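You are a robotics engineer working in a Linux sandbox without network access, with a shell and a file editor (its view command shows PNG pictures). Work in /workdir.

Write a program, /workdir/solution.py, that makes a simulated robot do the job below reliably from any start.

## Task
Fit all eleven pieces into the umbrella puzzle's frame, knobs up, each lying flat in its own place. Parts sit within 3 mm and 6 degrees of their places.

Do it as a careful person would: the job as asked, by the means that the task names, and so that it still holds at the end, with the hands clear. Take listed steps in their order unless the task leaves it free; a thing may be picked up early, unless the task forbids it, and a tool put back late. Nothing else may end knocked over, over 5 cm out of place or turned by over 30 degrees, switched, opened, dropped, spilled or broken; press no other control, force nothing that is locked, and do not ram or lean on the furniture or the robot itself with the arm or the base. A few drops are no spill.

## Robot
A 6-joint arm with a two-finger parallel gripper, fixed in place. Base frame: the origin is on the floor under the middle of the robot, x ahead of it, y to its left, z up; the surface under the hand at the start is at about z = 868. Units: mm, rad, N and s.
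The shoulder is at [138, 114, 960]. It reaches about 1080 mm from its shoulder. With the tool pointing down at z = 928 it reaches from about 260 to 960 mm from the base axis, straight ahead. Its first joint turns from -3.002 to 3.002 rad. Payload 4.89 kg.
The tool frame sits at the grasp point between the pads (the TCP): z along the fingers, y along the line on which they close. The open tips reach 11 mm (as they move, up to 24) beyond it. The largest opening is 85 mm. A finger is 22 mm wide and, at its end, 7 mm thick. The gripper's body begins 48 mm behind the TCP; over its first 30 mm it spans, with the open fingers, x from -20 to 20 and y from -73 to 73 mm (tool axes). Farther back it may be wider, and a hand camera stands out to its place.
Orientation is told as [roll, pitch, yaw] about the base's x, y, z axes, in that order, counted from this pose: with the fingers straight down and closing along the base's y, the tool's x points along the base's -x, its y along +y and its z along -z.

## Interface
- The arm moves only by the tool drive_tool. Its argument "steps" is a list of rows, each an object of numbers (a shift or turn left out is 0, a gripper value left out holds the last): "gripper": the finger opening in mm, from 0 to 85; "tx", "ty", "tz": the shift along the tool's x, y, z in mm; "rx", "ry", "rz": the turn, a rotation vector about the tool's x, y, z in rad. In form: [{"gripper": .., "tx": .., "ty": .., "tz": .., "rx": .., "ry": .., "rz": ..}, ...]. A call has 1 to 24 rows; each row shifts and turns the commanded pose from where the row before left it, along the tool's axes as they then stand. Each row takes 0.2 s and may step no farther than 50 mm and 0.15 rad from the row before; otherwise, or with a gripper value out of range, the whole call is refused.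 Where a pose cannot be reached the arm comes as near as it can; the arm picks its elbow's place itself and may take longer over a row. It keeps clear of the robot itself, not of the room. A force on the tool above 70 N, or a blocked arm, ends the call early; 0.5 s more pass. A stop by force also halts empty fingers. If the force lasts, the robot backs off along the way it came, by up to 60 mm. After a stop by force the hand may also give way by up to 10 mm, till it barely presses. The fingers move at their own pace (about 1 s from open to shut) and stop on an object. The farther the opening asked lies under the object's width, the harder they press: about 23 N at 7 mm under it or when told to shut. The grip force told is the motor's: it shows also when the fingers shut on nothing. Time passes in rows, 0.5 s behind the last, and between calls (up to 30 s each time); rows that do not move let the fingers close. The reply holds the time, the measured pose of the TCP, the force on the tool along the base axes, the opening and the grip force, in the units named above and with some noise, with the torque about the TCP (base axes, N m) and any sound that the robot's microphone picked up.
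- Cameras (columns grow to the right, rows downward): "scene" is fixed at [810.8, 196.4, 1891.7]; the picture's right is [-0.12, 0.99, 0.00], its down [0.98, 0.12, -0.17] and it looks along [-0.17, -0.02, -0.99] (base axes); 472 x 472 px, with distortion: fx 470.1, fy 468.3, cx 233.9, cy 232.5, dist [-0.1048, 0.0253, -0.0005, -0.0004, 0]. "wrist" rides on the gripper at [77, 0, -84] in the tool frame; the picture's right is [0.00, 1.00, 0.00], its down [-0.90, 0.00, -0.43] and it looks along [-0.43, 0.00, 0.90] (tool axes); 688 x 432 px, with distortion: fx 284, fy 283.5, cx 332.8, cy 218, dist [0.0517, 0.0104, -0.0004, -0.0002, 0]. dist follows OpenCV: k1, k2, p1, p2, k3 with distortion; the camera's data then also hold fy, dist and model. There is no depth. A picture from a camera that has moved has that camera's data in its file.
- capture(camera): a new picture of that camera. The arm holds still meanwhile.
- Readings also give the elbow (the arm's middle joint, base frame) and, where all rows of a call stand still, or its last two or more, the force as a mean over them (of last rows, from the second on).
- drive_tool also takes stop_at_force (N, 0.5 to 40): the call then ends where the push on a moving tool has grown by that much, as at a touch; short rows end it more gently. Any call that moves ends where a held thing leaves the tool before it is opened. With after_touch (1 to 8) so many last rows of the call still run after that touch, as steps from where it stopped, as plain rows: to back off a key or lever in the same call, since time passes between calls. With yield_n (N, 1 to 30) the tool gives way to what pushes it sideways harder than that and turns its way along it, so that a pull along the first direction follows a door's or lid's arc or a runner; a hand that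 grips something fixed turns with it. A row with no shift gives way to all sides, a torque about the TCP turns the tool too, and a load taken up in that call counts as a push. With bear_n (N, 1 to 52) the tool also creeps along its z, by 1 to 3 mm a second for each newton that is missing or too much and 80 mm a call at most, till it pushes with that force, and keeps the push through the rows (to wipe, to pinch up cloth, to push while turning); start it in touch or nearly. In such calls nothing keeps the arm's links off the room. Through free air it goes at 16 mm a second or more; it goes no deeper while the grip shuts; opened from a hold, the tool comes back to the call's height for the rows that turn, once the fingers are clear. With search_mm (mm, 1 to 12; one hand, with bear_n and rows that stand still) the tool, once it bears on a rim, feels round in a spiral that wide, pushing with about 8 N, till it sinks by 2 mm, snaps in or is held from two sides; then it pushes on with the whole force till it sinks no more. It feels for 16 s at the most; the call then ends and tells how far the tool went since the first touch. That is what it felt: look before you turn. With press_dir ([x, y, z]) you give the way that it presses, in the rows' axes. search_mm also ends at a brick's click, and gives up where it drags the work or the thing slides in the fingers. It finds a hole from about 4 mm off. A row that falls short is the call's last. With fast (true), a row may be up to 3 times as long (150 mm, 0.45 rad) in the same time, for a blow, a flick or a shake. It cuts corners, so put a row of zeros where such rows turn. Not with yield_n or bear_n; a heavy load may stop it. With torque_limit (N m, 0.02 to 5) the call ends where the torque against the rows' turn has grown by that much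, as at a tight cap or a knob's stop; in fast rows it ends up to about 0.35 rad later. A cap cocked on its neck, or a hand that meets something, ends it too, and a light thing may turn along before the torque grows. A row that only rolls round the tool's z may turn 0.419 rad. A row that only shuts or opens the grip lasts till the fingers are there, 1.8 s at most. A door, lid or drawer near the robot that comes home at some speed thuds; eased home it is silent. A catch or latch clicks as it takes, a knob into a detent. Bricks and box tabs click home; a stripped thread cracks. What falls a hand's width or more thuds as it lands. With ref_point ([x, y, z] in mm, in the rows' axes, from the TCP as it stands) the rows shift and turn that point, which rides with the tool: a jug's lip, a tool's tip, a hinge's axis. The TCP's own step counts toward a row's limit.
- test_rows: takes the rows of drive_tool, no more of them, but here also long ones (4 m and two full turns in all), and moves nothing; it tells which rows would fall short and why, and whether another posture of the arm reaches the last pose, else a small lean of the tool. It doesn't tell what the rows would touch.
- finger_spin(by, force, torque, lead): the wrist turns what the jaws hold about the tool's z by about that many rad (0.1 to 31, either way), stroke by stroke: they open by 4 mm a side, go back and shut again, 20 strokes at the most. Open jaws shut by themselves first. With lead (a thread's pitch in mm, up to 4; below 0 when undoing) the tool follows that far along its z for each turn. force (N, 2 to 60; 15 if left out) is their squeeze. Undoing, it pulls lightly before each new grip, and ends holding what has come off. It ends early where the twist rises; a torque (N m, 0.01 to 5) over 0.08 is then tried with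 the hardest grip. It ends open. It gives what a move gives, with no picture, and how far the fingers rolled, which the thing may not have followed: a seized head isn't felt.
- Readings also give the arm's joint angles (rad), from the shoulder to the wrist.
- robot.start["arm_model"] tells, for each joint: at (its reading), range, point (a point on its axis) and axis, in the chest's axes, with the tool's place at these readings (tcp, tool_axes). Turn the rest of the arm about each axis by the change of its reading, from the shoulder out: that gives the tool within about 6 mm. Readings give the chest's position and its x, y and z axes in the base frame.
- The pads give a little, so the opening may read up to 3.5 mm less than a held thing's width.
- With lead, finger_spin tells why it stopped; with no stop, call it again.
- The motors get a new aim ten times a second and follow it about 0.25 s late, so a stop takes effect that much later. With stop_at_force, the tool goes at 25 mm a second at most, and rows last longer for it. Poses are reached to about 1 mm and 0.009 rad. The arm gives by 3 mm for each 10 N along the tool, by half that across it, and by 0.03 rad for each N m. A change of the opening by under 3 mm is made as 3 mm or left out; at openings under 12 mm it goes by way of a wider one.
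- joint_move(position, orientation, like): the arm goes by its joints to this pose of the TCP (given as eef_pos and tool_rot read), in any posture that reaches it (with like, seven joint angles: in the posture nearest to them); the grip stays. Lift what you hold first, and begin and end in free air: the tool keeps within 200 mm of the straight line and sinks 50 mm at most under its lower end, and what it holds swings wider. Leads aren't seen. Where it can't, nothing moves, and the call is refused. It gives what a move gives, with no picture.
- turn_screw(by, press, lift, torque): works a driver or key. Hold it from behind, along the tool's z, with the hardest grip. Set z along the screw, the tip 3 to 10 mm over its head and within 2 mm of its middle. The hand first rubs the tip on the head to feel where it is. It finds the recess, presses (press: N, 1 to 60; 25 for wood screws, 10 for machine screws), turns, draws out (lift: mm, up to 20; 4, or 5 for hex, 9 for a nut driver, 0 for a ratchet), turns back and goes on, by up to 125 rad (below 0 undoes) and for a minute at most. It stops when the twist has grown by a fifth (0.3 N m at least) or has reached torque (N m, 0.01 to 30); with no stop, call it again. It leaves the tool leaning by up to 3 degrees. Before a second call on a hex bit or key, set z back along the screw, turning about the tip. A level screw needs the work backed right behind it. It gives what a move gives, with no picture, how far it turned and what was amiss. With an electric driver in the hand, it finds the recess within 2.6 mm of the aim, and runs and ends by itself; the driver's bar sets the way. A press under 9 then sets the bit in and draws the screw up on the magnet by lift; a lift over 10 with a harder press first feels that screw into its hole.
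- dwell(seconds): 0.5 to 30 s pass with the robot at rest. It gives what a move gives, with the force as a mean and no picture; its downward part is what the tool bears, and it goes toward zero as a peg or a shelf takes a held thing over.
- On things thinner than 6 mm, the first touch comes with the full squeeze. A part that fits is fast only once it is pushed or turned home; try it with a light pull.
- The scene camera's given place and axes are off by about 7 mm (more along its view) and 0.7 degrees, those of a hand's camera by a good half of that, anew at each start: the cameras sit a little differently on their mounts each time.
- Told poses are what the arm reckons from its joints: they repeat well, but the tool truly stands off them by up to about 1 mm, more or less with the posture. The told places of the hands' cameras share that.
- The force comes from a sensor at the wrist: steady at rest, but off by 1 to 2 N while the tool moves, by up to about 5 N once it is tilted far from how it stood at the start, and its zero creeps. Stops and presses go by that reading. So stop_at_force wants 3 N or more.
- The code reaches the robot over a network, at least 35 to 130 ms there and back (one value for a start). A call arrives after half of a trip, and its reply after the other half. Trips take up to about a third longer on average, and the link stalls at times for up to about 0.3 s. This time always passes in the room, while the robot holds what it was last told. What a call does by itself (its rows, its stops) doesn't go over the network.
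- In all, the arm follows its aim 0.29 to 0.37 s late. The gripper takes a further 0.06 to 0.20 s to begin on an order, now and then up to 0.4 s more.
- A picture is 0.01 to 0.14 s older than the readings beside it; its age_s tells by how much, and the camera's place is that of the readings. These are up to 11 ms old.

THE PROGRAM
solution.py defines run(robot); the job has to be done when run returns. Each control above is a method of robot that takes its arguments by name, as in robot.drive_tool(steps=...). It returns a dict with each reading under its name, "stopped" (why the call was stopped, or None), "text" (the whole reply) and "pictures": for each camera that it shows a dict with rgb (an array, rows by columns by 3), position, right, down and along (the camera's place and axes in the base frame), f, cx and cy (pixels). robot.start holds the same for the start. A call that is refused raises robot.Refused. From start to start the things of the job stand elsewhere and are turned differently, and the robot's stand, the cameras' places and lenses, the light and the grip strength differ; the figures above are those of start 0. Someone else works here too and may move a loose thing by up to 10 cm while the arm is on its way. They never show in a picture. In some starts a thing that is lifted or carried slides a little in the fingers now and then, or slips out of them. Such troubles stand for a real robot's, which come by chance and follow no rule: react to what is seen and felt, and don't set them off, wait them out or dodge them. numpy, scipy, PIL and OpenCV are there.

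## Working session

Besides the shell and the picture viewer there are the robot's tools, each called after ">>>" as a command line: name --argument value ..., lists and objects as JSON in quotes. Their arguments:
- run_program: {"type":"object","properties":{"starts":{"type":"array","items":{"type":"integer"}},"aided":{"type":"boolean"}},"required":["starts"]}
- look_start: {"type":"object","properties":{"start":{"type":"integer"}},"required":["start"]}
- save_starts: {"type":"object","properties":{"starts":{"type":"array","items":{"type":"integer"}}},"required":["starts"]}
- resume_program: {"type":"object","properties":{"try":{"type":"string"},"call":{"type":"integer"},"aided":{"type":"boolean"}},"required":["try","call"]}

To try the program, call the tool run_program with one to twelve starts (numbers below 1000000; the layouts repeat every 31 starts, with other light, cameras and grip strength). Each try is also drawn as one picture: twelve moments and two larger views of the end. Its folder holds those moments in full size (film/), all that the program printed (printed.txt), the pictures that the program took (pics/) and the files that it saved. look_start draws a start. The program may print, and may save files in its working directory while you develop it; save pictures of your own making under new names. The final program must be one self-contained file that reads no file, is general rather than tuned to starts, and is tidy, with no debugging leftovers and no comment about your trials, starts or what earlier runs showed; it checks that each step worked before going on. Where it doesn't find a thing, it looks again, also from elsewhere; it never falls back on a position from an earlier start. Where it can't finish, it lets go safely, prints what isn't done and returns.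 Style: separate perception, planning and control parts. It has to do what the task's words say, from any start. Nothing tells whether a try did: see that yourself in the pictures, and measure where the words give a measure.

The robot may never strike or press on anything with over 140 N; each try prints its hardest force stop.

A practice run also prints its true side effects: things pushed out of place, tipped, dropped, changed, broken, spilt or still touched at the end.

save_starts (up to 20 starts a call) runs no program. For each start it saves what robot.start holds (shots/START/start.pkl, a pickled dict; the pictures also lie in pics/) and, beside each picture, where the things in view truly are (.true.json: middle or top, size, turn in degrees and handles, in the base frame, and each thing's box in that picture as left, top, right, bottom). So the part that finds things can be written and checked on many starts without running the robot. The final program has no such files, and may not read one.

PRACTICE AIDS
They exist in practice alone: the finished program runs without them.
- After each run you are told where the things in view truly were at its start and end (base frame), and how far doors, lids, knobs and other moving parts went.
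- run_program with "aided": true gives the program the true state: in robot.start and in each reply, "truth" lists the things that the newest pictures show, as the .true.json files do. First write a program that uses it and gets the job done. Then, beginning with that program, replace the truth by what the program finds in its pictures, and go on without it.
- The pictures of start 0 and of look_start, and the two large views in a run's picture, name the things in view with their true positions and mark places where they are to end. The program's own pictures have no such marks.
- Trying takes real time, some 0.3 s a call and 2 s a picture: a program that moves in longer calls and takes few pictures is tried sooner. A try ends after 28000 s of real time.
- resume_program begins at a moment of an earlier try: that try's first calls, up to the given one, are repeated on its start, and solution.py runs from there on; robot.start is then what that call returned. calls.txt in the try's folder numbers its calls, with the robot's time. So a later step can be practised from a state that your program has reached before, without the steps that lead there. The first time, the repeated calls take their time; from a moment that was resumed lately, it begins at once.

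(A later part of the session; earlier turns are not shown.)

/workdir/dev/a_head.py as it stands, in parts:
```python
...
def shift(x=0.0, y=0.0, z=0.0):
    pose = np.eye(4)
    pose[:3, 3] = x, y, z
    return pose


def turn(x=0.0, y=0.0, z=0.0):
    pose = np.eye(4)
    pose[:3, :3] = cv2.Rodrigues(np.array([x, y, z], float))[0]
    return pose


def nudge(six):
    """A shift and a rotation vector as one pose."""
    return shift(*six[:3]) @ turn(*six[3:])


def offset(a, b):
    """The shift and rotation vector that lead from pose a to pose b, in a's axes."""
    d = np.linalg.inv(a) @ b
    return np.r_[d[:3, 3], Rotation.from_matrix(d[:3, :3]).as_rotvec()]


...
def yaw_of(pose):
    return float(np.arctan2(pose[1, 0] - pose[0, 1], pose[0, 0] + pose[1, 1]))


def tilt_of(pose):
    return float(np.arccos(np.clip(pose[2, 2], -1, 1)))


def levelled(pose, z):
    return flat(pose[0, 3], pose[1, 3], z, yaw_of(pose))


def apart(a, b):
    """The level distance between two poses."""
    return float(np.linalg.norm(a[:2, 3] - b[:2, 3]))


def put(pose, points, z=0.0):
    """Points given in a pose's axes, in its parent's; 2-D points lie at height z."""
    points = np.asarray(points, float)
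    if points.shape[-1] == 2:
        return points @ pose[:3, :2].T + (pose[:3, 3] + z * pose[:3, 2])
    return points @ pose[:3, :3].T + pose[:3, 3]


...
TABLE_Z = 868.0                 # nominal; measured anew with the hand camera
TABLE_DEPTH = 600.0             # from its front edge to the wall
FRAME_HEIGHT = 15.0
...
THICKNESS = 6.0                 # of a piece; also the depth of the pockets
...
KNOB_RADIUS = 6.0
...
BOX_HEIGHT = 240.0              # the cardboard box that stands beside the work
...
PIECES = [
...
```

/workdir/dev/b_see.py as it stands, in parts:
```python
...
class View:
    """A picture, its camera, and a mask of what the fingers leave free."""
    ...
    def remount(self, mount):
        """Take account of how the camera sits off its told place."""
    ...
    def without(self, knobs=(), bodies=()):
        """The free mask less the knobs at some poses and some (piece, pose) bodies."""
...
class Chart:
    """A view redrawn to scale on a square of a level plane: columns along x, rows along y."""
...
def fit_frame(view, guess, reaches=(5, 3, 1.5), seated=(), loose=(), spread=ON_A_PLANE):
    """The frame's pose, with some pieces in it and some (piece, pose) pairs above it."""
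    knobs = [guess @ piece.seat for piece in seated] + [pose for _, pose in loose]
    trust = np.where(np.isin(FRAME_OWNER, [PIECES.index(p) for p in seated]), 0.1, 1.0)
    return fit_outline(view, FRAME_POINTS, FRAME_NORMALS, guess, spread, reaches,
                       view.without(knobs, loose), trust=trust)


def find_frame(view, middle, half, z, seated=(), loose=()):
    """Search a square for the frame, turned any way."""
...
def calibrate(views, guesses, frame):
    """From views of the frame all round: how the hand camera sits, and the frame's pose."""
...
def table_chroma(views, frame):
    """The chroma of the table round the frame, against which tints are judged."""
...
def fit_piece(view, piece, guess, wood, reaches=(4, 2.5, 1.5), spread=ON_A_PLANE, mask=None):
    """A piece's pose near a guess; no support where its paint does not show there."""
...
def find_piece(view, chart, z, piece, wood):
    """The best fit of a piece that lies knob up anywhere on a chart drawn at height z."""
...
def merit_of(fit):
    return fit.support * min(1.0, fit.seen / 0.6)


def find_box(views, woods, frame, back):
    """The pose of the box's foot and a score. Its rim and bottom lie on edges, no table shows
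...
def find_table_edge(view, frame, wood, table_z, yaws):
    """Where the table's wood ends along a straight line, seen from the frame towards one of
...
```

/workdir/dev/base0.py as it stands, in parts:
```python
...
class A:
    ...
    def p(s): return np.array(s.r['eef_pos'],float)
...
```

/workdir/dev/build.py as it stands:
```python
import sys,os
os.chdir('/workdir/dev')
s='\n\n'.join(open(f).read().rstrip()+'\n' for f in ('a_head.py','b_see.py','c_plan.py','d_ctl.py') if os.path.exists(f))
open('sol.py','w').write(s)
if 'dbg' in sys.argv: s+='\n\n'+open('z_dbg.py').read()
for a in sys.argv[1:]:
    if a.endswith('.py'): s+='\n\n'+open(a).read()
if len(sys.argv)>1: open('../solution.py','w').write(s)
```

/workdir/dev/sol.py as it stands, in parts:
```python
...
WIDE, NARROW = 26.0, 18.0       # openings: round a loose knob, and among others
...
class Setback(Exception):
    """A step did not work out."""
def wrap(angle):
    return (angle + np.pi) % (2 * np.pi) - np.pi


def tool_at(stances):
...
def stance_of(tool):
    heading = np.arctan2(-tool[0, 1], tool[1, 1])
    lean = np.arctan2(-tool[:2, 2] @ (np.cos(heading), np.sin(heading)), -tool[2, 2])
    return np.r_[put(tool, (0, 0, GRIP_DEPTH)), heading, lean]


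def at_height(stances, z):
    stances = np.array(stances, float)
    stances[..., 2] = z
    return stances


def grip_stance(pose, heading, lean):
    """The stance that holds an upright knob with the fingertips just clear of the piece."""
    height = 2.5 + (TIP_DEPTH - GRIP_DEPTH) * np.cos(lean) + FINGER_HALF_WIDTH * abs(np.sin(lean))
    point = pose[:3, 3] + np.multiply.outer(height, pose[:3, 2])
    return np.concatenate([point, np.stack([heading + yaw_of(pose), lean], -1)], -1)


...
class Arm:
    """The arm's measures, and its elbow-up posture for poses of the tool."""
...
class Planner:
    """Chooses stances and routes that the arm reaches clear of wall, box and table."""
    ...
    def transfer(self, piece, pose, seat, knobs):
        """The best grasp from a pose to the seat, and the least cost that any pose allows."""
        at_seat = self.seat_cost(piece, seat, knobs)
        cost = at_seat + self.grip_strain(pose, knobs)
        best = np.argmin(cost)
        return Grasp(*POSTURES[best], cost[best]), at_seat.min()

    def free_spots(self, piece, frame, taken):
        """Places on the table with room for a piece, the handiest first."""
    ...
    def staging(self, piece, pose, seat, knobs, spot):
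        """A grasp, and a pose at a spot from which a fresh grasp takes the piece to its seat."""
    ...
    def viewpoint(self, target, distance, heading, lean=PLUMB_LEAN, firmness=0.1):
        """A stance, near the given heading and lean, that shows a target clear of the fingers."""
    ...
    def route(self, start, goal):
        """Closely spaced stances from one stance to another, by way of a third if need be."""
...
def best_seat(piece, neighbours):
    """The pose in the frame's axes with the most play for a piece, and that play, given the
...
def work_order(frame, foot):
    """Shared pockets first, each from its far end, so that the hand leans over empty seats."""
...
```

```bash
cd /workdir/dev; df -h . | tail -1; cat > d_ctl.py <<'E'
# ================================================================== control

ROWS_PER_CALL = 24
HOVER = 3.0                     # of a piece's underside over the frame before it goes in


class Hand:
    """Moves the arm and keeps its newest readings."""

    def __init__(self, robot):
        self.robot = robot
        self.reading = robot.start
        self.mount = np.eye(4)

    @property
    def tool(self):
        roll, pitch, yaw = self.reading["tool_rot"]
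        return (shift(*self.reading["eef_pos"]) @ turn(z=yaw) @ turn(y=pitch) @ turn(x=roll)
                @ turn(y=np.pi))

    @property
    def opening(self):
        return self.reading["grip_width"]

    def look(self):
        picture = self.robot.capture(camera="wrist")["pictures"]["wrist"]
        return View(picture, self.mount, self.tool, self.opening)

    def send(self, rows, **options):
        try:
            self.reading = self.robot.drive_tool(steps=rows, **options)
        except self.robot.Refused as refusal:
            raise Setback(f"a move was refused: {refusal}") from refusal
        return not self.reading["stopped"]

    def grip(self, opening):
        self.send([{"gripper": opening}, {"tx": 0.0}])

    def follow(self, tools, settle=0, **options):
        """Go through poses of the tool; False if the arm was stopped on the way."""
        rows = [dict(zip(("tx", "ty", "tz", "rx", "ry", "rz"), offset(a, b).tolist()))
                for a, b in zip([self.tool, *tools], tools)] + [{"tx": 0.0}] * settle
        return all(self.send(rows[k:k + ROWS_PER_CALL], **options)
                   for k in range(0, len(rows), ROWS_PER_CALL))

    def slide(self, goal, step=25.0, settle=0, **options):
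        """Go straight to a pose of the tool; False if the arm was stopped on the way."""
        start = self.tool
        way = offset(start, goal)
        count = 1 + int(max(np.linalg.norm(way[:3]) / step, np.linalg.norm(way[3:]) / 0.1))
        return self.follow([start @ nudge(way * (k + 1) / count) for k in range(count)],
                           settle, **options)

    def feel_down(self, distance, force=3.0):
        """Sink slowly; True if something was touched."""
        return not self.slide(shift(z=-distance) @ self.tool, 0.6, stop_at_force=force)

    def rise(self, z):
        short = z - stance_of(self.tool)[2]
        if short > 2 and not self.slide(shift(z=short) @ self.tool, max(short / 8, 12.0), 1):
            raise Setback("the hand could not rise")

    def line_up(self, hold, goal, radius):
        """Bring a held thing exactly to a pose. The arm skips steps under a millimetre, so
        each correction is made as a short step away and back."""
        for attempt in range(14):
            now = self.tool @ hold
            swing = wrap(yaw_of(goal) - yaw_of(now))
            allowed = 0.16 + 0.015 * attempt
            straight = abs(swing) * radius < allowed
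            if straight and apart(now, goal) < allowed:
                return
            end = shift(*(goal - now)[:3, 3]) @ now @ turn(z=0 if straight else swing)
            away = shift(1.7, 1.7, 1.7) @ end @ turn(z=0 if straight else 0.025)
            if not self.follow([pose @ np.linalg.inv(hold) for pose in (away, end)], 1):
                raise Setback("the hand was stopped while lining up")


# ================================================================== the job

class Job:
    """What is known of the table, and the steps of the work."""

    def __init__(self, robot):
        self.robot = robot
        self.hand = Hand(robot)
        self.planner = None
        self.frame = None
        self.wood = None            # the table's chroma in the hand camera
        self.loose = {}             # piece: where it was last seen
        self.seated = {}            # piece: its pose in the frame's axes
        self.held = None            # the piece in the fingers
        self.hold = None            # and its pose in the tool's axes

    # ---------------------------------------------------------------- moving about

    def travel(self, stance):
        self.hand.rise(self.planner.carry_z)
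        path = self.planner.route(stance_of(self.hand.tool), stance)
        arrived = self.hand.follow(list(tool_at(path)), 2)
        if not arrived or np.linalg.norm(stance_of(self.hand.tool)[:3] - stance[:3]) > 8:
            raise Setback("the arm fell short on its way")

    def look_at(self, target, distance, heading=None, **wishes):
        heading = stance_of(self.hand.tool)[3] if heading is None else heading
        self.travel(self.planner.viewpoint(target, distance, heading, **wishes))
        return self.hand.look()

    def scene_view(self):
        return View(self.robot.capture(camera="scene")["pictures"]["scene"])

    def knobs_besides(self, piece):
        return ([pose for other, pose in self.loose.items() if other is not piece]
                + [self.frame @ pose for other, pose in self.seated.items() if other is not piece])

    # ---------------------------------------------------------------- getting to know the table

    def survey(self):
        self.hand.rise(TABLE_Z + BOX_HEIGHT + 70)
        self.hand.grip(WIDE)
        scene = View(self.robot.start["pictures"]["scene"])
        top = TABLE_Z + FRAME_HEIGHT
        middle = scene.pose[:2, 3] + scene.pose[:2, 2] * (top - scene.pose[2, 3]) / scene.pose[2, 2]
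        fit = find_frame(scene, middle, 700, top)
        if merit_of(fit) < 0.85:
            raise Setback("the frame is not to be seen")
        self.frame = levelled(fit.pose, top)
        self.pin(scene, fit.pose)
        wood = table_chroma([scene], self.frame)
        bearing = np.arctan2(self.frame[1, 3], self.frame[0, 3])
        yaws = bearing + np.radians(np.arange(-70, 71))
        back, _ = find_table_edge(scene, self.frame, wood, TABLE_Z, yaws)
        self.planner = Planner(Arm(self.robot.start), back)
        views = [self.look_at(put(back, (-TABLE_DEPTH / 2, side * 420, BOX_HEIGHT / 2)), 480,
                              yaw_of(back) - side * 2.2, lean=1.0, firmness=0.5)
                 for side in (1, -1)]
        rough = self.frame
        over = self.look_at(self.frame[:3, 3], 420)
        self.frame = levelled(find_frame(over, self.frame[:2, 3], 300, top).pose, top)
        self.wood = table_chroma([over], self.frame)
        self.planner.box, _ = find_box([scene, *views], [wood, self.wood, self.wood], self.frame, back)
        self.calibrate_hand()
        self.pin(scene, rough)
        for view in views:
            view.remount(self.hand.mount)
        table_z = self.frame[2, 3] - FRAME_HEIGHT
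        self.planner.back, _ = find_table_edge(scene, self.frame, wood, table_z, yaws)
        self.planner.box, _ = find_box([scene, *views], [wood, self.wood, self.wood], self.frame,
                                       self.planner.back)

    def pin(self, scene, seen):
        """Shift the scene camera so that the frame that it sees falls on the known one."""
        scene.remount(np.linalg.inv(scene.told) @ shift(*(self.frame - seen)[:3, 3]) @ scene.pose)

    def calibrate_hand(self):
        bearing = np.arctan2(self.frame[1, 3], self.frame[0, 3])
        views, guesses = [], []
        for swing, lean in ((-2.6, 0.6), (-1.5, 0.15), (0.0, -0.15), (1.3, 0.55), (2.5, 0.25)):
            view = self.look_at(self.frame[:3, 3], 230, bearing + swing, lean=lean, firmness=0.5)
            fit = fit_frame(view, self.frame, (12, 6, 3, 1.5), spread=(20, 20, 6, 0.02, 0.02, 0.2))
            if fit.support > 0.85:
                views.append(view)
                guesses.append(fit.pose)
        self.hand.mount, self.frame, error = calibrate(views, guesses, self.frame)
        for view in views:
            view.remount(self.hand.mount)
        self.wood = table_chroma(views, self.frame)

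    def note_pieces(self, view, middle, half, pieces):
        z = self.planner.table_z + THICKNESS
        chart = Chart(view, middle, half, z, 2.0)
        for piece in pieces:
            fit = find_piece(view, chart, z, piece, self.wood)
            if merit_of(fit) > 0.8:
                self.loose[piece] = levelled(fit.pose, z)

    def missing(self):
        return [p for p in PIECES if p not in self.loose and p not in self.seated]

    def sweep(self):
        """Look the table over until every piece has been seen."""
        for depth, along in ((450, 280), (450, 0), (450, -280), (280, -280), (110, -240),
                             (110, 0), (110, 260), (280, 280)):
            if not self.missing():
                return
            target = put(self.planner.back, (-depth, along, 0))
            try:
                view = self.look_at(target, 290, yaw_of(self.planner.back), firmness=0.3)
            except Setback:
                continue
            self.note_pieces(view, target, 240, self.missing())

    # ---------------------------------------------------------------- keeping track

    def track_frame(self, view):
        top = self.planner.table_z + FRAME_HEIGHT
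        loose = [(self.held, view.tool @ self.hold)] if self.held else []
        fit = fit_frame(view, levelled(self.frame, top), seated=self.seated, loose=loose)
        if fit.support < 0.75:
            raise Setback("the frame is not where it was")
        self.frame = fit.pose

    def track_held(self, view):
        if self.hand.opening < KNOB_RADIUS:
            self.held = None
            raise Setback("it slipped out of the fingers")
        fit = fit_piece(view, self.held, view.tool @ self.hold, self.wood, (3, 1.5),
                        (1.0, 0.3, 0.2, 0.004, 0.004, 0.03))
        if fit.support < 0.7:
            raise Setback("it has shifted in the fingers")
        self.hold = np.linalg.inv(view.tool) @ fit.pose

    def track_seated(self, view, piece, guess):
        bodies = [(self.held, view.tool @ self.hold)] if self.held else []
        mask = view.without(self.knobs_besides(piece) + [self.frame @ guess], bodies)
        fit = fit_piece(view, piece, self.frame @ guess, self.wood, (3, 1.5),
                        (0.7, 0.7, 0.05, 0.001, 0.001, 0.02), mask)
        return fit._replace(pose=levelled(np.linalg.inv(self.frame) @ fit.pose, 0))

    # ---------------------------------------------------------------- handling a piece

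    def pick(self, piece, grasp):
        pose = self.loose.pop(piece)
        if abs(self.hand.opening - WIDE) > 2:
            self.hand.grip(WIDE)
        self.travel(at_height(grip_stance(pose, *grasp[:2]), self.planner.carry_z))
        fit = fit_piece(self.hand.look(), piece, pose, self.wood, (6, 3, 1.5))
        if fit.support < 0.8:
            raise Setback("it is not where it was")
        pose = levelled(fit.pose, pose[2, 3])
        if not self.hand.slide(tool_at(grip_stance(pose, *grasp[:2])), 4.0, stop_at_force=5.0):
            raise Setback("the fingers met something on the way down")
        self.hand.grip(0.0)
        self.held, self.hold = piece, np.linalg.inv(self.hand.tool) @ pose
        if abs(self.hand.opening - 2 * KNOB_RADIUS) > 3.5:
            raise Setback("the fingers did not close on the knob")
        self.hold[1, 3] = 0
        view = self.hand.look()
        fit = fit_piece(view, piece, view.tool @ self.hold, self.wood,
                        spread=(2.0, 0.5, 0.1, 0.003, 0.003, 0.1))
        self.hold = np.linalg.inv(view.tool) @ fit.pose

    def carry_over(self, pose):
        stance = stance_of(pose @ np.linalg.inv(self.hold))
        self.travel(at_height(stance, self.planner.carry_z))

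    def release(self):
        self.hand.grip(NARROW)
        self.held = None
        self.hand.rise(self.planner.carry_z)

    def set_down(self, rest):
        piece = self.held
        self.carry_over(rest)
        self.track_held(self.hand.look())
        self.hand.slide(shift(z=4) @ rest @ np.linalg.inv(self.hold), 4.0, stop_at_force=4.0)
        self.hand.feel_down(8)
        self.loose[piece] = levelled(self.hand.tool @ self.hold, rest[2, 3])
        self.release()

    def insert(self):
        piece, lift = self.held, shift(z=THICKNESS + HOVER)
        self.carry_over(self.frame @ piece.seat)
        view = self.hand.look()
        self.track_held(view)
        self.track_frame(view)
        self.hand.slide(lift @ self.frame @ piece.seat @ np.linalg.inv(self.hold), 3.0, 1,
                        stop_at_force=4.0)
        for attempt in range(5):
            view = self.hand.look()
            self.track_held(view)
            self.track_frame(view)
            seat, play = best_seat(piece, self.seated)
            self.hand.line_up(self.hold, lift @ self.frame @ seat, piece.radius)
            self.hand.feel_down(THICKNESS + HOVER + 3)
            reached = np.linalg.inv(self.frame) @ self.hand.tool @ self.hold
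            if reached[2, 3] < 2:
                return levelled(reached, 0)
            self.hand.slide(shift(z=THICKNESS + HOVER - reached[2, 3]) @ self.hand.tool, 4.0, 1)
        raise Setback("it does not go in")

    def fit_in(self, piece):
        if piece not in self.loose:
            self.sweep()
        if piece not in self.loose:
            raise Setback("it is not to be seen")
        planner, seat, knobs = self.planner, self.frame @ piece.seat, self.knobs_besides(piece)
        grasp, least = planner.transfer(piece, self.loose[piece], seat, knobs)
        if grasp.cost > least + 0.8:
            taken = [(pose[:2, 3], p.radius) for p, pose in self.loose.items() if p is not piece]
            spot = planner.free_spots(piece, self.frame, taken)[0]
            grasp, rest = planner.staging(piece, self.loose[piece], seat, knobs, spot)
            self.pick(piece, grasp)
            self.set_down(rest)
            grasp, _ = planner.transfer(piece, self.loose[piece], seat, knobs)
        self.pick(piece, grasp)
        reached = self.insert()
        self.release()
        view = self.hand.look()
        self.seated[piece] = reached
        self.track_frame(view)
        self.seated[piece] = self.track_seated(view, piece, reached).pose

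    def do(self):
        self.survey()
        self.sweep()
        for piece in work_order(self.frame, self.planner.arm.foot):
            try:
                self.fit_in(piece)
            except Setback as setback:
                print(f"{piece.name}: {setback}")
                if self.held:
                    self.hand.feel_down(50)
                self.release()


def run(robot):
    Job(robot).do()
E
cat > z_dbg.py <<'E'
import pickle as _pk, time as _time, traceback as _tb
np.set_printoptions(suppress=True,linewidth=200,precision=2)
_LOG=[];_T=[]
def _say(*a): _T.append('%3d '%len(_LOG)+' '.join(str(x) for x in a))
def _f(v): return '['+' '.join('%.2f'%x for x in v)+']'
def _o(a,b): return _f(offset(a,b)*[1,1,1,57.3,57.3,57.3])
def _p(P): return 'None' if P is None else '(%.1f %.1f %.1f y%.1f t%.1f)'%(*P[:3,3],np.degrees(yaw_of(P)),np.degrees(tilt_of(P)))
class _Rec:
    def __init__(s,r): s._r=r; s.start=r.start; s.Refused=r.Refused
    def __getattr__(s,n):
        f=getattr(s._r,n)
        def g(**k):
            r=f(**k); q=dict(r); q['pictures']={c:{a:b for a,b in p.items() if a!='rgb'} for c,p in (r.get('pictures') or {}).items()}
            j=_J[0]; st=None
            if n=='capture': st=dict(tool=j.hand.tool,opening=j.hand.opening,mount=j.hand.mount,frame=j.frame,wood=j.wood,held=j.held and j.held.name,hold=None if j.hold is None else j.hold.copy(),loose={p.name:v for p,v in j.loose.items()},seated={p.name:v for p,v in j.seated.items()},back=j.planner and j.planner.back,box=j.planner and j.planner.box)
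            _LOG.append((n,k,q,st))
            if r.get('sound') or 'thud' in r['text']: _say('SOUND',r['text'].split('\n')[-1])
            return r
        return g
_J=[None]
def _wrap(o,n,after=None,before=None):
    f=o[n] if isinstance(o,dict) else getattr(o,n,None)
    if f is None: return
    def g(*a,**k):
        if before: before(*a,**k)
        r=f(*a,**k)
        if after: after(r,*a,**k)
        return r
    if isinstance(o,dict): o[n]=g
    else: setattr(o,n,g)
_G=globals();_Q=[0]
def _q(d): _Q[0]+=d
_wrap(Job,'__init__',lambda r,s,*a:_J.__setitem__(0,s))
_wrap(_G,'fit_piece',lambda r,v,p,g,*a,**k:_Q[0] or _say('  fit',p.name,'%.2f %.2f'%r[1:3],_o(g,r.pose)))
_wrap(_G,'fit_frame',lambda r,v,g,*a,**k:_Q[0] or _say('  fitframe %.2f %.2f'%r[1:3],_o(g,r.pose)))
_wrap(_G,'find_piece',lambda r,v,c,z,p,*a,**k:(_q(-1),r.support>.5 and _say('  find',p.name,'%.2f %.2f'%r[1:3],_p(r.pose))),lambda *a,**k:_q(1))
_wrap(_G,'find_frame',lambda r,*a,**k:(_q(-1),_say('  findframe %.2f %.2f'%r[1:3],_p(r.pose))),lambda *a,**k:_q(1))
_wrap(_G,'find_box',lambda r,*a:_say('BOX',_p(r[0]),'%.2f'%r[1]))
_wrap(_G,'find_table_edge',lambda r,*a:_say('WALL',_p(r[0]),'%.2f'%r[1]))
_wrap(_G,'calibrate',lambda r,v,*a:_say('CAL',len(v),_o(np.eye(4),r[0]),_p(r[1]),'%.2f'%r[2]))
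_wrap(_G,'best_seat',lambda r,p,*a:_say('  seat',_o(p.seat,r[0]),'play %.2f'%r[1]))
_wrap(Job,'pick',None,lambda s,p,g,*a:_say('PICK',p.name,_f(g[:3]),'t',s.hand.reading['time_s']))
_wrap(Job,'set_down',None,lambda s,*a:_say('SETDOWN'))
_wrap(Job,'insert',None,lambda s,*a:_say('  hold',_f(s.hold[:3,3]),'w',s.hand.opening))
_wrap(Hand,'line_up',lambda r,s,h,g,*a:_say('  lined',_o(g,s.tool@h)))
_wrap(Hand,'feel_down',lambda r,s,*a,**k:_say('  FEEL',r,_J[0].held and _o(_J[0].frame@_J[0].held.seat,s.tool@_J[0].hold),s.reading['ft_force']))
_si=Setback.__init__
Setback.__init__=lambda s,*a:(_say('SETBACK',*a),_si(s,*a))[1]
_run=run
def run(robot):
    t=_time.time()
    try: _run(_Rec(robot))
    except Exception: print(_tb.format_exc()[-900:])
    _say('END real',round(_time.time()-t),'cpu',round(_time.process_time()))
    open('trace.txt','w').write('\n'.join(_T)+'\n'); _pk.dump((robot.start,_LOG),open('log.pkl','wb'))
E
python3 build.py dbg
```

```text
/dev/vda        252G  2.2G   80G   3% /
```

>>> run_program --starts '[6]' --aided true

```text
start 6: the program ran to its end; ended at 530 s after 289 calls; force stops 0; side effects: none; picture: runs/008_start6/film.png
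truly, at the start (base frame, mm): puzzle frame middle [719.0, 79.0, 875.0], turned -90.0 degrees; canopy piece middle [678.0, -114.0, 880.0], turned -62.0 degrees; canopy piece middle [902.0, 169.0, 880.0], turned -3.0 degrees; canopy piece middle [777.0, -142.0, 880.0], turned 54.0 degrees; canopy piece middle [511.0, 29.0, 880.0], turned 159.0 degrees; canopy piece middle [713.0, 274.0, 880.0], turned -90.0 degrees; handle piece middle [936.0, -3.0, 880.0], turned -127.0 degrees; cloud piece middle [534.0, 122.0, 880.0], turned 134.0 degrees; cloud piece middle [678.0, -212.0, 880.0], turned -155.0 degrees; large raindrop piece middle [568.0, -162.0, 880.0], turned -152.0 degrees; medium raindrop piece middle [516.0, 214.0, 880.0], turned 66.0 degrees; small raindrop piece middle [604.0, -89.0, 880.0], turned -166.0 degrees; first bench drawer middle [656.0, 62.0, 695.0], slid to 0.0 (shut 0.0, open 360.0)
truly, at the end (base frame, mm): puzzle frame middle [719.0, 79.0, 875.0], turned -90.0 degrees; canopy piece middle [764.0, 157.0, 889.0], turned -90.0 degrees; canopy piece middle [762.0, 140.0, 889.0], turned -90.0 degrees; canopy piece middle [758.0, 111.0, 889.0], turned -90.0 degrees; canopy piece middle [761.0, 83.0, 889.0], turned -90.0 degrees; canopy piece middle [764.0, 65.0, 889.0], turned -90.0 degrees; handle piece middle [680.0, 129.0, 889.0], turned -90.0 degrees; cloud piece middle [666.0, 43.0, 889.0], turned -91.0 degrees; cloud piece middle [664.0, -2.0, 889.0], turned -91.0 degrees; large raindrop piece middle [769.0, -7.0, 889.0], turned -90.0 degrees; medium raindrop piece middle [711.0, 7.0, 894.0], turned -90.0 degrees; small raindrop piece middle [690.0, 167.0, 889.0], turned -90.0 degrees
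truly, parts that move: first bench drawer slides from 0 (shut) to 360 (open) mm: 0 at the start, 0 to 0 on the way, 0 at the end
red panel: it has shifted in the fingers
medium raindrop: it has shifted in the fingers
```

```bash
cd /workdir; head -90 runs/008_start6/trace.txt; grep -E "FEEL|END|SETB" runs/008_start6/trace.txt
```

```text
  2   findframe 1.00 1.00 (726.0 72.8 886.9 y-89.7 t0.3)
  2 WALL (1049.9 77.0 868.0 y0.7 t0.0) 0.50
  9   findframe 1.00 1.00 (722.3 73.8 883.8 y-90.0 t0.2)
  9 BOX (710.3 717.8 868.0 y0.0 t0.0) 0.15
 12   fitframe 0.99 0.89 [-5.72 0.75 1.84 0.25 0.26 0.05]
 14   fitframe 0.99 0.78 [-9.24 -2.94 -0.86 -0.15 0.31 -0.06]
 16   fitframe 0.99 0.92 [-5.11 -7.33 -2.22 -0.26 -0.15 -0.03]
 18   fitframe 0.99 0.88 [-0.56 -5.25 0.71 0.01 -0.17 -0.01]
 20   fitframe 0.99 0.87 [-1.38 0.28 -0.24 0.28 0.03 -0.01]
 20 CAL 5 [-1.68 3.24 0.82 -0.29 -0.00 0.73] (719.2 78.4 882.5 y-90.7 t0.0) 0.27
 20 WALL (1043.2 82.5 867.5 y0.7 t0.0) 0.50
 20 BOX (711.2 714.4 867.5 y0.0 t0.0) 0.15
 22   find orange panel 0.60 0.97 (485.7 563.4 873.5 y-144.9 t0.0)
 22   find purple panel 0.95 0.42 (708.9 266.7 873.5 y-90.9 t0.0)
 22   find white cloud 1.00 0.92 (533.2 127.1 873.7 y133.3 t0.2)
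 22   find medium raindrop 0.95 0.85 (514.5 218.1 873.5 y65.6 t0.0)
 22   find small raindrop 0.53 0.78 (515.7 221.7 873.5 y145.3 t0.0)
 24   find red panel 0.96 0.93 (670.3 -112.1 873.4 y-63.0 t0.0)
 24   find green panel 0.98 0.96 (512.9 30.9 873.3 y158.9 t0.0)
 24   find purple panel 0.95 0.54 (712.0 266.5 873.5 y-90.6 t0.0)
 24   find large raindrop 0.98 0.88 (562.0 -158.5 873.5 y-153.2 t0.0)
 24   find small raindrop 0.87 0.57 (599.9 -87.9 873.5 y-163.9 t0.0)
 26   find yellow panel 0.97 0.21 (778.6 -146.2 873.5 y53.6 t0.0)
 26   find grey cloud 0.97 0.85 (677.7 -211.1 873.4 y-155.7 t0.0)
 28   find yellow panel 0.99 0.97 (778.4 -143.9 873.6 y52.9 t0.0)
 28   find handle 1.00 0.19 (914.2 -16.6 873.5 y-152.9 t0.0)
 30   find handle 1.00 0.93 (924.1 -16.2 873.7 y-128.0 t0.2)
 32   find orange panel 1.00 0.94 (903.7 166.6 873.6 y-3.6 t0.0)
 32 PICK red panel [0.87 0.42 0.30] t 81.5
 34   fit red panel 0.95 1.00 [1.28 1.85 -0.05 -0.01 0.01 0.29]
 37   fit red panel 0.90 0.58 [0.95 -0.81 -0.01 -0.01 0.01 0.57]
 37   hold [-6.17 -1.25 28.93] w 11.5
 40   fit red panel 0.77 0.56 [0.44 0.21 -0.13 -0.03 0.02 -0.26]
 40   fitframe 0.98 0.45 [-0.07 -1.66 -0.05 -0.00 0.09 -0.05]
 42   fit red panel 0.84 0.57 [-0.17 0.18 -0.06 -0.04 0.03 0.09]
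 42   fitframe 0.98 0.39 [-0.11 -0.01 0.02 -0.04 -0.02 0.01]
 42   seat [-0.03 -0.02 0.00 0.00 0.00 0.04] play 0.50
 47   lined [-0.17 -0.14 -0.17 0.01 -0.04 0.17]
 48   FEEL True [-0.00 0.34 3.73 0.01 -0.04 0.22] [0.0, -1.6, 0.3]
 50   fit red panel 0.66 0.58 [-0.07 -0.95 -0.02 -0.06 0.02 1.03]
 50 SETBACK it has shifted in the fingers
 51   FEEL True [-0.51 -0.23 3.74 -0.11 -0.00 0.24] [-0.2, -1.5, 0.8]
 53 PICK orange panel [2.62 0.42 0.35] t 117.6
 57   fit orange panel 1.00 0.53 [-0.49 0.37 0.00 -0.00 0.00 -0.08]
 60   fit orange panel 0.99 0.46 [0.14 0.23 -0.01 -0.00 -0.00 0.01]
 60   hold [-5.12 -0.27 28.43] w 12.0
 63   fit orange panel 0.89 0.50 [0.93 -0.37 -0.03 -0.02 0.02 -0.27]
 63   fitframe 0.98 0.66 [0.11 1.27 -0.16 0.08 0.07 0.04]
 65   fit orange panel 0.89 0.50 [0.16 -0.30 -0.07 -0.03 -0.01 0.22]
 65   fitframe 0.97 0.55 [0.18 -0.06 -0.46 0.08 0.02 -0.01]
 65   seat [-0.05 -0.05 0.00 0.00 0.00 0.07] play 0.43
 73   lined [-0.15 0.02 -0.51 -0.16 -0.06 -0.18]
 74   FEEL True [-0.71 0.27 0.59 -0.16 -0.06 -0.10] [-0.8, -1.0, 0.6]
 77   fitframe 0.98 0.66 [0.01 -0.00 -0.50 0.07 0.04 0.01]
 77   fit orange panel 0.95 0.42 [-0.10 -0.71 0.00 0.00 -0.00 0.56]
 77 PICK yellow panel [-0.26 0.42 0.39] t 159.4
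 80   fit yellow panel 1.00 0.59 [-0.12 -0.02 0.03 -0.00 -0.01 0.00]
 83   fit yellow panel 1.00 0.49 [-0.50 -0.59 -0.00 -0.01 0.01 -0.03]
 83   hold [-5.16 -0.70 29.59] w 11.5
 86   fit yellow panel 0.70 0.42 [1.17 -0.81 -0.05 -0.03 0.04 -0.54]
 86   fitframe 0.99 0.41 [-0.46 -0.69 -0.09 -0.03 0.21 -0.01]
 88   fit yellow panel 0.95 0.41 [-0.19 -0.23 0.01 -0.01 -0.01 0.70]
 88   fitframe 0.98 0.39 [-0.08 0.00 -0.05 -0.02 0.16 -0.02]
 88   seat [-0.17 0.01 0.00 0.00 0.00 0.08] play 0.46
 94   lined [-0.14 0.02 0.21 -0.07 -0.28 -0.05]
 95   FEEL True [-0.51 -0.17 0.41 -0.07 -0.28 0.04] [0.2, 0.8, 0.9]
 98   fitframe 0.99 0.40 [0.13 0.27 0.07 -0.06 0.20 0.03]
 98   fit yellow panel 0.97 0.44 [0.20 -0.41 -0.00 0.00 0.00 -0.29]
 98 PICK green panel [-2.88 0.35 0.42] t 196.0
101   fit green panel 0.99 0.62 [-1.32 1.16 -0.12 0.01 -0.02 0.06]
104   fit green panel 0.94 0.49 [-0.17 0.95 -0.01 0.01 0.00 -0.16]
104   hold [-4.62 -0.96 29.86] w 11.5
107   fit green panel 0.89 0.46 [-0.55 -0.82 -0.01 -0.04 -0.03 0.07]
107   fitframe 1.00 0.56 [0.02 1.50 -0.12 0.04 0.06 -0.03]
109   fit green panel 0.95 0.41 [0.00 -0.27 -0.01 -0.02 -0.03 -0.09]
109   fitframe 1.00 0.49 [-0.14 -0.12 -0.11 0.03 0.09 0.04]
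109   seat [-0.13 -0.01 0.00 0.00 0.00 0.07] play 0.44
121   lined [0.14 0.29 -0.17 -0.02 0.06 0.03]
122   FEEL True [-0.45 -0.52 -0.06 -0.00 0.00 0.05] [-0.2, 0.5, 0.8]
125   fitframe 0.99 0.56 [-0.05 0.21 -0.20 0.05 0.08 -0.03]
125   fit green panel 0.83 0.52 [-0.20 0.24 -0.00 0.00 -0.00 0.26]
125 PICK purple panel [0.35 0.42 0.40] t 241.6
129   fit purple panel 0.98 0.68 [-1.34 -2.52 0.03 0.00 0.01 0.07]
132   fit purple panel 0.89 0.53 [0.41 -1.26 0.01 -0.00 0.02 -0.10]
132   hold [-5.71 -1.33 29.52] w 11.5
135   fit purple panel 0.89 0.52 [0.38 -0.02 -0.20 -0.06 -0.03 0.11]
135   fitframe 0.98 0.61 [0.57 -1.33 0.07 0.02 0.04 -0.05]
137   fit purple panel 0.94 0.53 [-0.23 -0.15 -0.05 -0.02 -0.02 0.00]
137   fitframe 0.97 0.54 [0.10 -0.09 0.05 -0.00 0.03 0.02]
137   seat [-0.10 -0.02 0.00 0.00 0.00 0.04] play 0.46
 48   FEEL True [-0.00 0.34 3.73 0.01 -0.04 0.22] [0.0, -1.6, 0.3]
 50 SETBACK it has shifted in the fingers
 51   FEEL True [-0.51 -0.23 3.74 -0.11 -0.00 0.24] [-0.2, -1.5, 0.8]
 74   FEEL True [-0.71 0.27 0.59 -0.16 -0.06 -0.10] [-0.8, -1.0, 0.6]
 95   FEEL True [-0.51 -0.17 0.41 -0.07 -0.28 0.04] [0.2, 0.8, 0.9]
122   FEEL True [-0.45 -0.52 -0.06 -0.00 0.00 0.05] [-0.2, 0.5, 0.8]
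144   FEEL True [0.07 0.22 -0.36 -0.09 0.12 0.11] [0.7, 0.2, 0.9]
162   FEEL True [-0.10 0.39 -0.24 -0.00 -0.06 0.09] [0.2, 0.9, 1.0]
191   FEEL True [-0.17 -0.60 5.83 -0.10 -0.03 0.04] [-0.3, -1.0, 0.7]
206   FEEL True [-0.41 -0.30 -0.31 -0.07 0.10 -0.25] [-0.6, -1.4, 0.4]
226   FEEL True [-0.15 0.07 -0.18 0.32 -0.14 0.06] [0.6, 0.2, 0.8]
245   FEEL True [0.25 -0.18 -0.19 -0.19 -0.33 0.26] [-0.3, -2.1, 0.7]
258 SETBACK it has shifted in the fingers
261   FEEL True [0.96 0.20 5.72 0.03 -0.11 -0.04] [-0.4, -1.5, 0.7]
286   FEEL True [-0.01 0.00 -0.14 -0.29 0.35 -0.33] [0.0, -1.3, 0.6]
289 END real 302 cpu 22
```

```bash
cd /workdir/dev && ls && wc -l *.py && cat a_head.py
```

```text
a_head.py
b_see.py
base0.py
build.py
c_plan.py
cal0.pkl
d_ctl.py
frame1.pkl
gen.py
m1.py
m2.py
m3.py
m4.py
m5.py
m6.py
m7.py
m8.py
mlib.py
model.pkl
mosaic.png
pieces1.pkl
pim.pkl
poly.pkl
sol.py
t1.py
t2.py
worlds.pkl
z_dbg.py
   200 a_head.py
   348 b_see.py
    32 base0.py
     8 build.py
   304 c_plan.py
   318 d_ctl.py
    13 gen.py
    34 m1.py
    56 m2.py
    13 m3.py
    57 m4.py
    10 m5.py
    45 m6.py
    63 m7.py
    12 m8.py
    61 mlib.py
  1176 sol.py
    20 t1.py
    23 t2.py
    55 z_dbg.py
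  2848 total
"""Fit the eleven knobbed pieces of the umbrella puzzle into its frame.

Parts of this file: geometry, the puzzle's drawing, perception, planning, control, the job.
Poses are 4 x 4 matrices in the base frame; lengths are in mm and angles in rad. The pose of
a piece is that of its top face at the foot of its knob, the frame's that of its top's middle.
"""
import itertools
from collections import namedtuple

import cv2
import numpy as np
from scipy import ndimage, optimize
from scipy.spatial import cKDTree
from scipy.spatial.transform import Rotation


# ================================================================== geometry

def shift(x=0.0, y=0.0, z=0.0):
    pose = np.eye(4)
    pose[:3, 3] = x, y, z
    return pose


def turn(x=0.0, y=0.0, z=0.0):
    pose = np.eye(4)
    pose[:3, :3] = cv2.Rodrigues(np.array([x, y, z], float))[0]
    return pose


def nudge(six):
    """A shift and a rotation vector as one pose."""
    return shift(*six[:3]) @ turn(*six[3:])


def offset(a, b):
    """The shift and rotation vector that lead from pose a to pose b, in a's axes."""
    d = np.linalg.inv(a) @ b
    return np.r_[d[:3, 3], Rotation.from_matrix(d[:3, :3]).as_rotvec()]


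def flat(x, y, z, yaw):
    return shift(x, y, z) @ turn(z=yaw)


def yaw_of(pose):
    return float(np.arctan2(pose[1, 0] - pose[0, 1], pose[0, 0] + pose[1, 1]))


def tilt_of(pose):
    return float(np.arccos(np.clip(pose[2, 2], -1, 1)))


def levelled(pose, z):
    return flat(pose[0, 3], pose[1, 3], z, yaw_of(pose))


def apart(a, b):
    """The level distance between two poses."""
    return float(np.linalg.norm(a[:2, 3] - b[:2, 3]))


def put(pose, points, z=0.0):
    """Points given in a pose's axes, in its parent's; 2-D points lie at height z."""
    points = np.asarray(points, float)
    if points.shape[-1] == 2:
        return points @ pose[:3, :2].T + (pose[:3, 3] + z * pose[:3, 2])
    return points @ pose[:3, :3].T + pose[:3, 3]


def unit(vectors):
    return vectors / (np.linalg.norm(vectors, axis=-1, keepdims=True) + 1e-12)


def rectangle(half_x, half_y):
    return np.array([(-1, -1), (1, -1), (1, 1), (-1, 1)], float) * (half_x, half_y)


def circle(radius, count=16):
    angles = np.linspace(0, 2 * np.pi, count, endpoint=False)
    return radius * np.stack([np.cos(angles), np.sin(angles)], 1)


def trace(polygon, step):
    """Points along an anticlockwise polygon, and the outward normals there."""
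    points, normals = [], []
    for a, b in zip(polygon, np.roll(polygon, -1, 0)):
        count = int(round(np.linalg.norm(b - a) / step))
        along = unit(b - a)
        points += [a + (b - a) * (i + 0.5) / count for i in range(count)]
        normals += [(along[1], -along[0])] * count
    return np.array(points), np.array(normals)


# ================================================================== the puzzle's drawing

TABLE_Z = 868.0                 # nominal; measured anew with the hand camera
TABLE_DEPTH = 600.0             # from its front edge to the wall
FRAME_HEIGHT = 15.0
FRAME_HALF = (120.0, 95.0)
THICKNESS = 6.0                 # of a piece; also the depth of the pockets
PLAY = 0.57                     # between a piece and its pocket's wall
KNOB_RADIUS = 6.0
KNOB_HEIGHT = 19.0
BOX_HEIGHT = 240.0              # the cardboard box that stands beside the work
BOX_RIM = (183.0, 139.0)        # its half sizes at the rim
BOX_FLAPS = (204.0, 159.0)      # and over the hanging flaps


class Piece:
    """A piece: its pocket, its knob's seat in the frame, its outline round the knob, and its
    tint (log red/green and log blue/green, less those of the wooden table)."""

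    def __init__(self, name, pocket, seat, tint, outline):
        self.name, self.pocket = name, pocket
        self.seat = shift(*seat)
        self.tint = np.array(tint)
        self.outline = np.array(outline)
        self.points, self.normals = trace(self.outline, 1.2)
        self.radius = float(np.linalg.norm(self.outline, axis=1).max())
        inner = self.points - 2.5 * self.normals
        roomy = cKDTree(self.points).query(inner)[0] > 2.2
        self.face = inner[roomy & (np.linalg.norm(inner, axis=1) > KNOB_RADIUS + 1)]


PIECES = [
    Piece("red panel", "canopy", (-83.07, 42.37), (0.62, 0.28), [
        (34.08, 37.55), (22.00, 33.98), (15.48, 31.00), (3.38, 23.32), (1.23, 21.42),
        (-7.54, 13.05), (-15.74, 1.32), (-21.34, -11.55), (-24.25, -25.43), (-24.50, -31.67),
        (-21.92, -29.69), (-16.23, -27.36), (-10.58, -26.61), (-4.43, -27.41), (0.65, -29.51),
        (3.83, -31.70), (10.09, 4.08), (22.60, 25.80), (21.64, 25.31), (21.65, 25.31),
        (35.64, 32.37)]),
    Piece("orange panel", "canopy", (-58.82, 39.99), (0.25, -0.26), [
        (11.59, 34.06), (-1.18, 27.68), (-13.61, 5.99), (-19.53, -28.57), (-18.88, -29.06),
        (-10.51, -24.96), (-4.50, -24.23), (1.26, -24.99), (10.49, -29.44), (12.61, 6.15),
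        (16.97, 28.10), (14.58, 29.65)]),
    Piece("yellow panel", "canopy", (-32.07, 37.97), (-0.06, -0.49), [
        (-13.51, 8.33), (-15.62, -27.35), (-14.74, -27.83), (-11.16, -25.16), (-5.85, -23.00),
        (-0.03, -22.23), (5.92, -22.99), (11.42, -25.24), (14.73, -27.81), (15.66, -27.32),
        (13.53, 8.19), (9.38, 29.43), (6.45, 27.94), (-0.05, 26.65), (-6.60, 27.94),
        (-9.38, 29.48)]),
    Piece("green panel", "canopy", (-5.22, 39.99), (-0.56, -0.23), [
        (-14.58, 29.65), (-16.97, 28.10), (-12.61, 6.15), (-10.49, -29.44), (-1.26, -24.99),
        (4.50, -24.23), (10.51, -24.96), (18.88, -29.06), (19.53, -28.57), (13.61, 5.99),
        (1.18, 27.68), (-11.59, 34.06)]),
    Piece("purple panel", "canopy", (19.03, 42.37), (0.14, 0.91), [
        (-35.64, 32.37), (-21.65, 25.31), (-21.64, 25.31), (-22.60, 25.80), (-10.09, 4.08),
        (-3.83, -31.70), (-0.65, -29.51), (4.43, -27.41), (10.58, -26.61), (16.23, -27.36),
        (21.92, -29.69), (24.50, -31.67), (24.25, -25.43), (21.34, -11.55), (15.74, 1.32),
        (7.54, 13.05), (-1.23, 21.42), (-3.38, 23.32), (-15.48, 31.00), (-22.00, 33.98),
        (-34.08, 37.55)]),
    Piece("handle", "handle", (-31.70, -42.30), (0.27, 0.6), [
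        (-0.55, 47.39), (-3.91, 46.38), (-6.48, 43.92), (-7.48, 40.35), (-7.51, -14.72),
        (-9.14, -20.95), (-13.14, -24.89), (-18.11, -26.25), (-23.65, -24.82), (-27.47, -21.00),
        (-30.12, -11.25), (-34.56, -8.82), (-38.28, -8.90), (-41.31, -10.72), (-43.22, -13.86),
        (-43.26, -17.24), (-41.03, -25.97), (-39.19, -29.51), (-32.44, -36.28), (-29.08, -38.24),
        (-20.75, -40.45), (-19.53, -40.63), (-16.52, -40.61), (-7.83, -38.28), (-4.62, -36.59),
        (-2.13, -34.23), (2.17, -29.91), (4.18, -26.56), (6.82, -15.62), (6.79, 40.08),
        (6.08, 43.55), (3.22, 46.56)]),
    Piece("white cloud", "cloud", (37.89, -56.46), (-0.2, 0.4), [
        (9.09, 30.16), (0.80, 28.49), (-6.20, 23.81), (-8.94, 20.55), (-10.99, 16.73),
        (-12.41, 11.05), (-17.33, 10.81), (-20.24, 9.93), (-25.78, 6.24), (-27.87, 3.68),
        (-30.34, -2.31), (-30.32, -8.71), (-29.40, -11.86), (-25.78, -17.28), (-23.30, -19.35),
        (-17.23, -21.91), (22.94, -22.25), (27.71, -5.65), (17.74, 6.35), (21.71, 26.20),
        (13.33, 29.74)]),
    Piece("grey cloud", "cloud", (79.74, -57.70), (-0.23, 0.42), [
        (-20.40, 22.67), (-23.41, 7.79), (-13.40, -4.25), (-18.19, -20.94), (12.45, -21.02),
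        (17.46, -19.86), (19.61, -18.85), (23.62, -14.90), (24.94, -12.27), (25.90, -7.28),
        (24.84, -2.09), (23.62, 0.20), (19.77, 4.09), (17.35, 5.29), (12.83, 6.36), (11.49, 12.64),
        (9.80, 16.00), (4.65, 21.15), (1.31, 22.95), (-5.88, 24.40), (-9.58, 24.01),
        (-14.91, 21.95), (-19.56, 26.47)]),
    Piece("large raindrop", "large", (87.43, 45.71), (-0.6, 0.72), [
        (4.30, 28.19), (-14.83, 4.15), (-17.62, -1.78), (-17.91, -8.31), (-15.75, -14.23),
        (-11.37, -19.17), (-5.45, -21.92), (1.16, -22.26), (7.12, -20.04), (11.93, -15.65),
        (14.75, -9.70), (15.02, -3.23), (8.67, 31.42), (7.21, 31.80)]),
    Piece("medium raindrop", "medium", (73.85, -5.85), (-0.6, 0.72), [
        (-5.60, -10.26), (-1.74, -13.43), (2.91, -14.80), (7.82, -14.27), (12.11, -11.96),
        (14.93, -8.66), (15.74, -6.70), (16.72, -3.30), (16.19, 1.67), (13.77, 5.95),
        (10.19, 8.90), (5.77, 10.31), (3.95, 10.50), (-21.27, 12.27), (-22.09, 10.72)]),
    Piece("small raindrop", "small", (-86.38, -30.55), (-0.6, 0.72), [
        (-8.29, 4.20), (-10.85, 0.88), (-11.76, -3.17), (-11.05, -7.07), (-9.06, -10.39),
        (-5.89, -12.65), (-2.02, -13.69), (1.92, -13.02), (5.17, -11.12), (7.67, -7.64),
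        (8.26, -4.51), (8.66, 0.09), (9.06, 17.45), (7.56, 18.14)]),
]


def frame_edges():
    """The edges of the frame's top: points, normals off the wood, and the piece at each."""
    points, normals = trace(rectangle(*FRAME_HALF), 2.4)
    straight = (np.abs(points) < np.array(FRAME_HALF) - 9).any(1)
    parts = [(points[straight], normals[straight], np.full(straight.sum(), -1))]
    for index, piece in enumerate(PIECES):
        rim = piece.points + piece.seat[:2, 3] + PLAY * piece.normals
        others = np.vstack([p.points + p.seat[:2, 3] for p in PIECES if p is not piece])
        wall = np.flatnonzero(cKDTree(others).query(rim)[0] > 2)[::2]
        parts.append((rim[wall], -piece.normals[wall], np.full(len(wall), index)))
    return [np.concatenate(column) for column in zip(*parts)]


FRAME_POINTS, FRAME_NORMALS, FRAME_OWNER = frame_edges()
```

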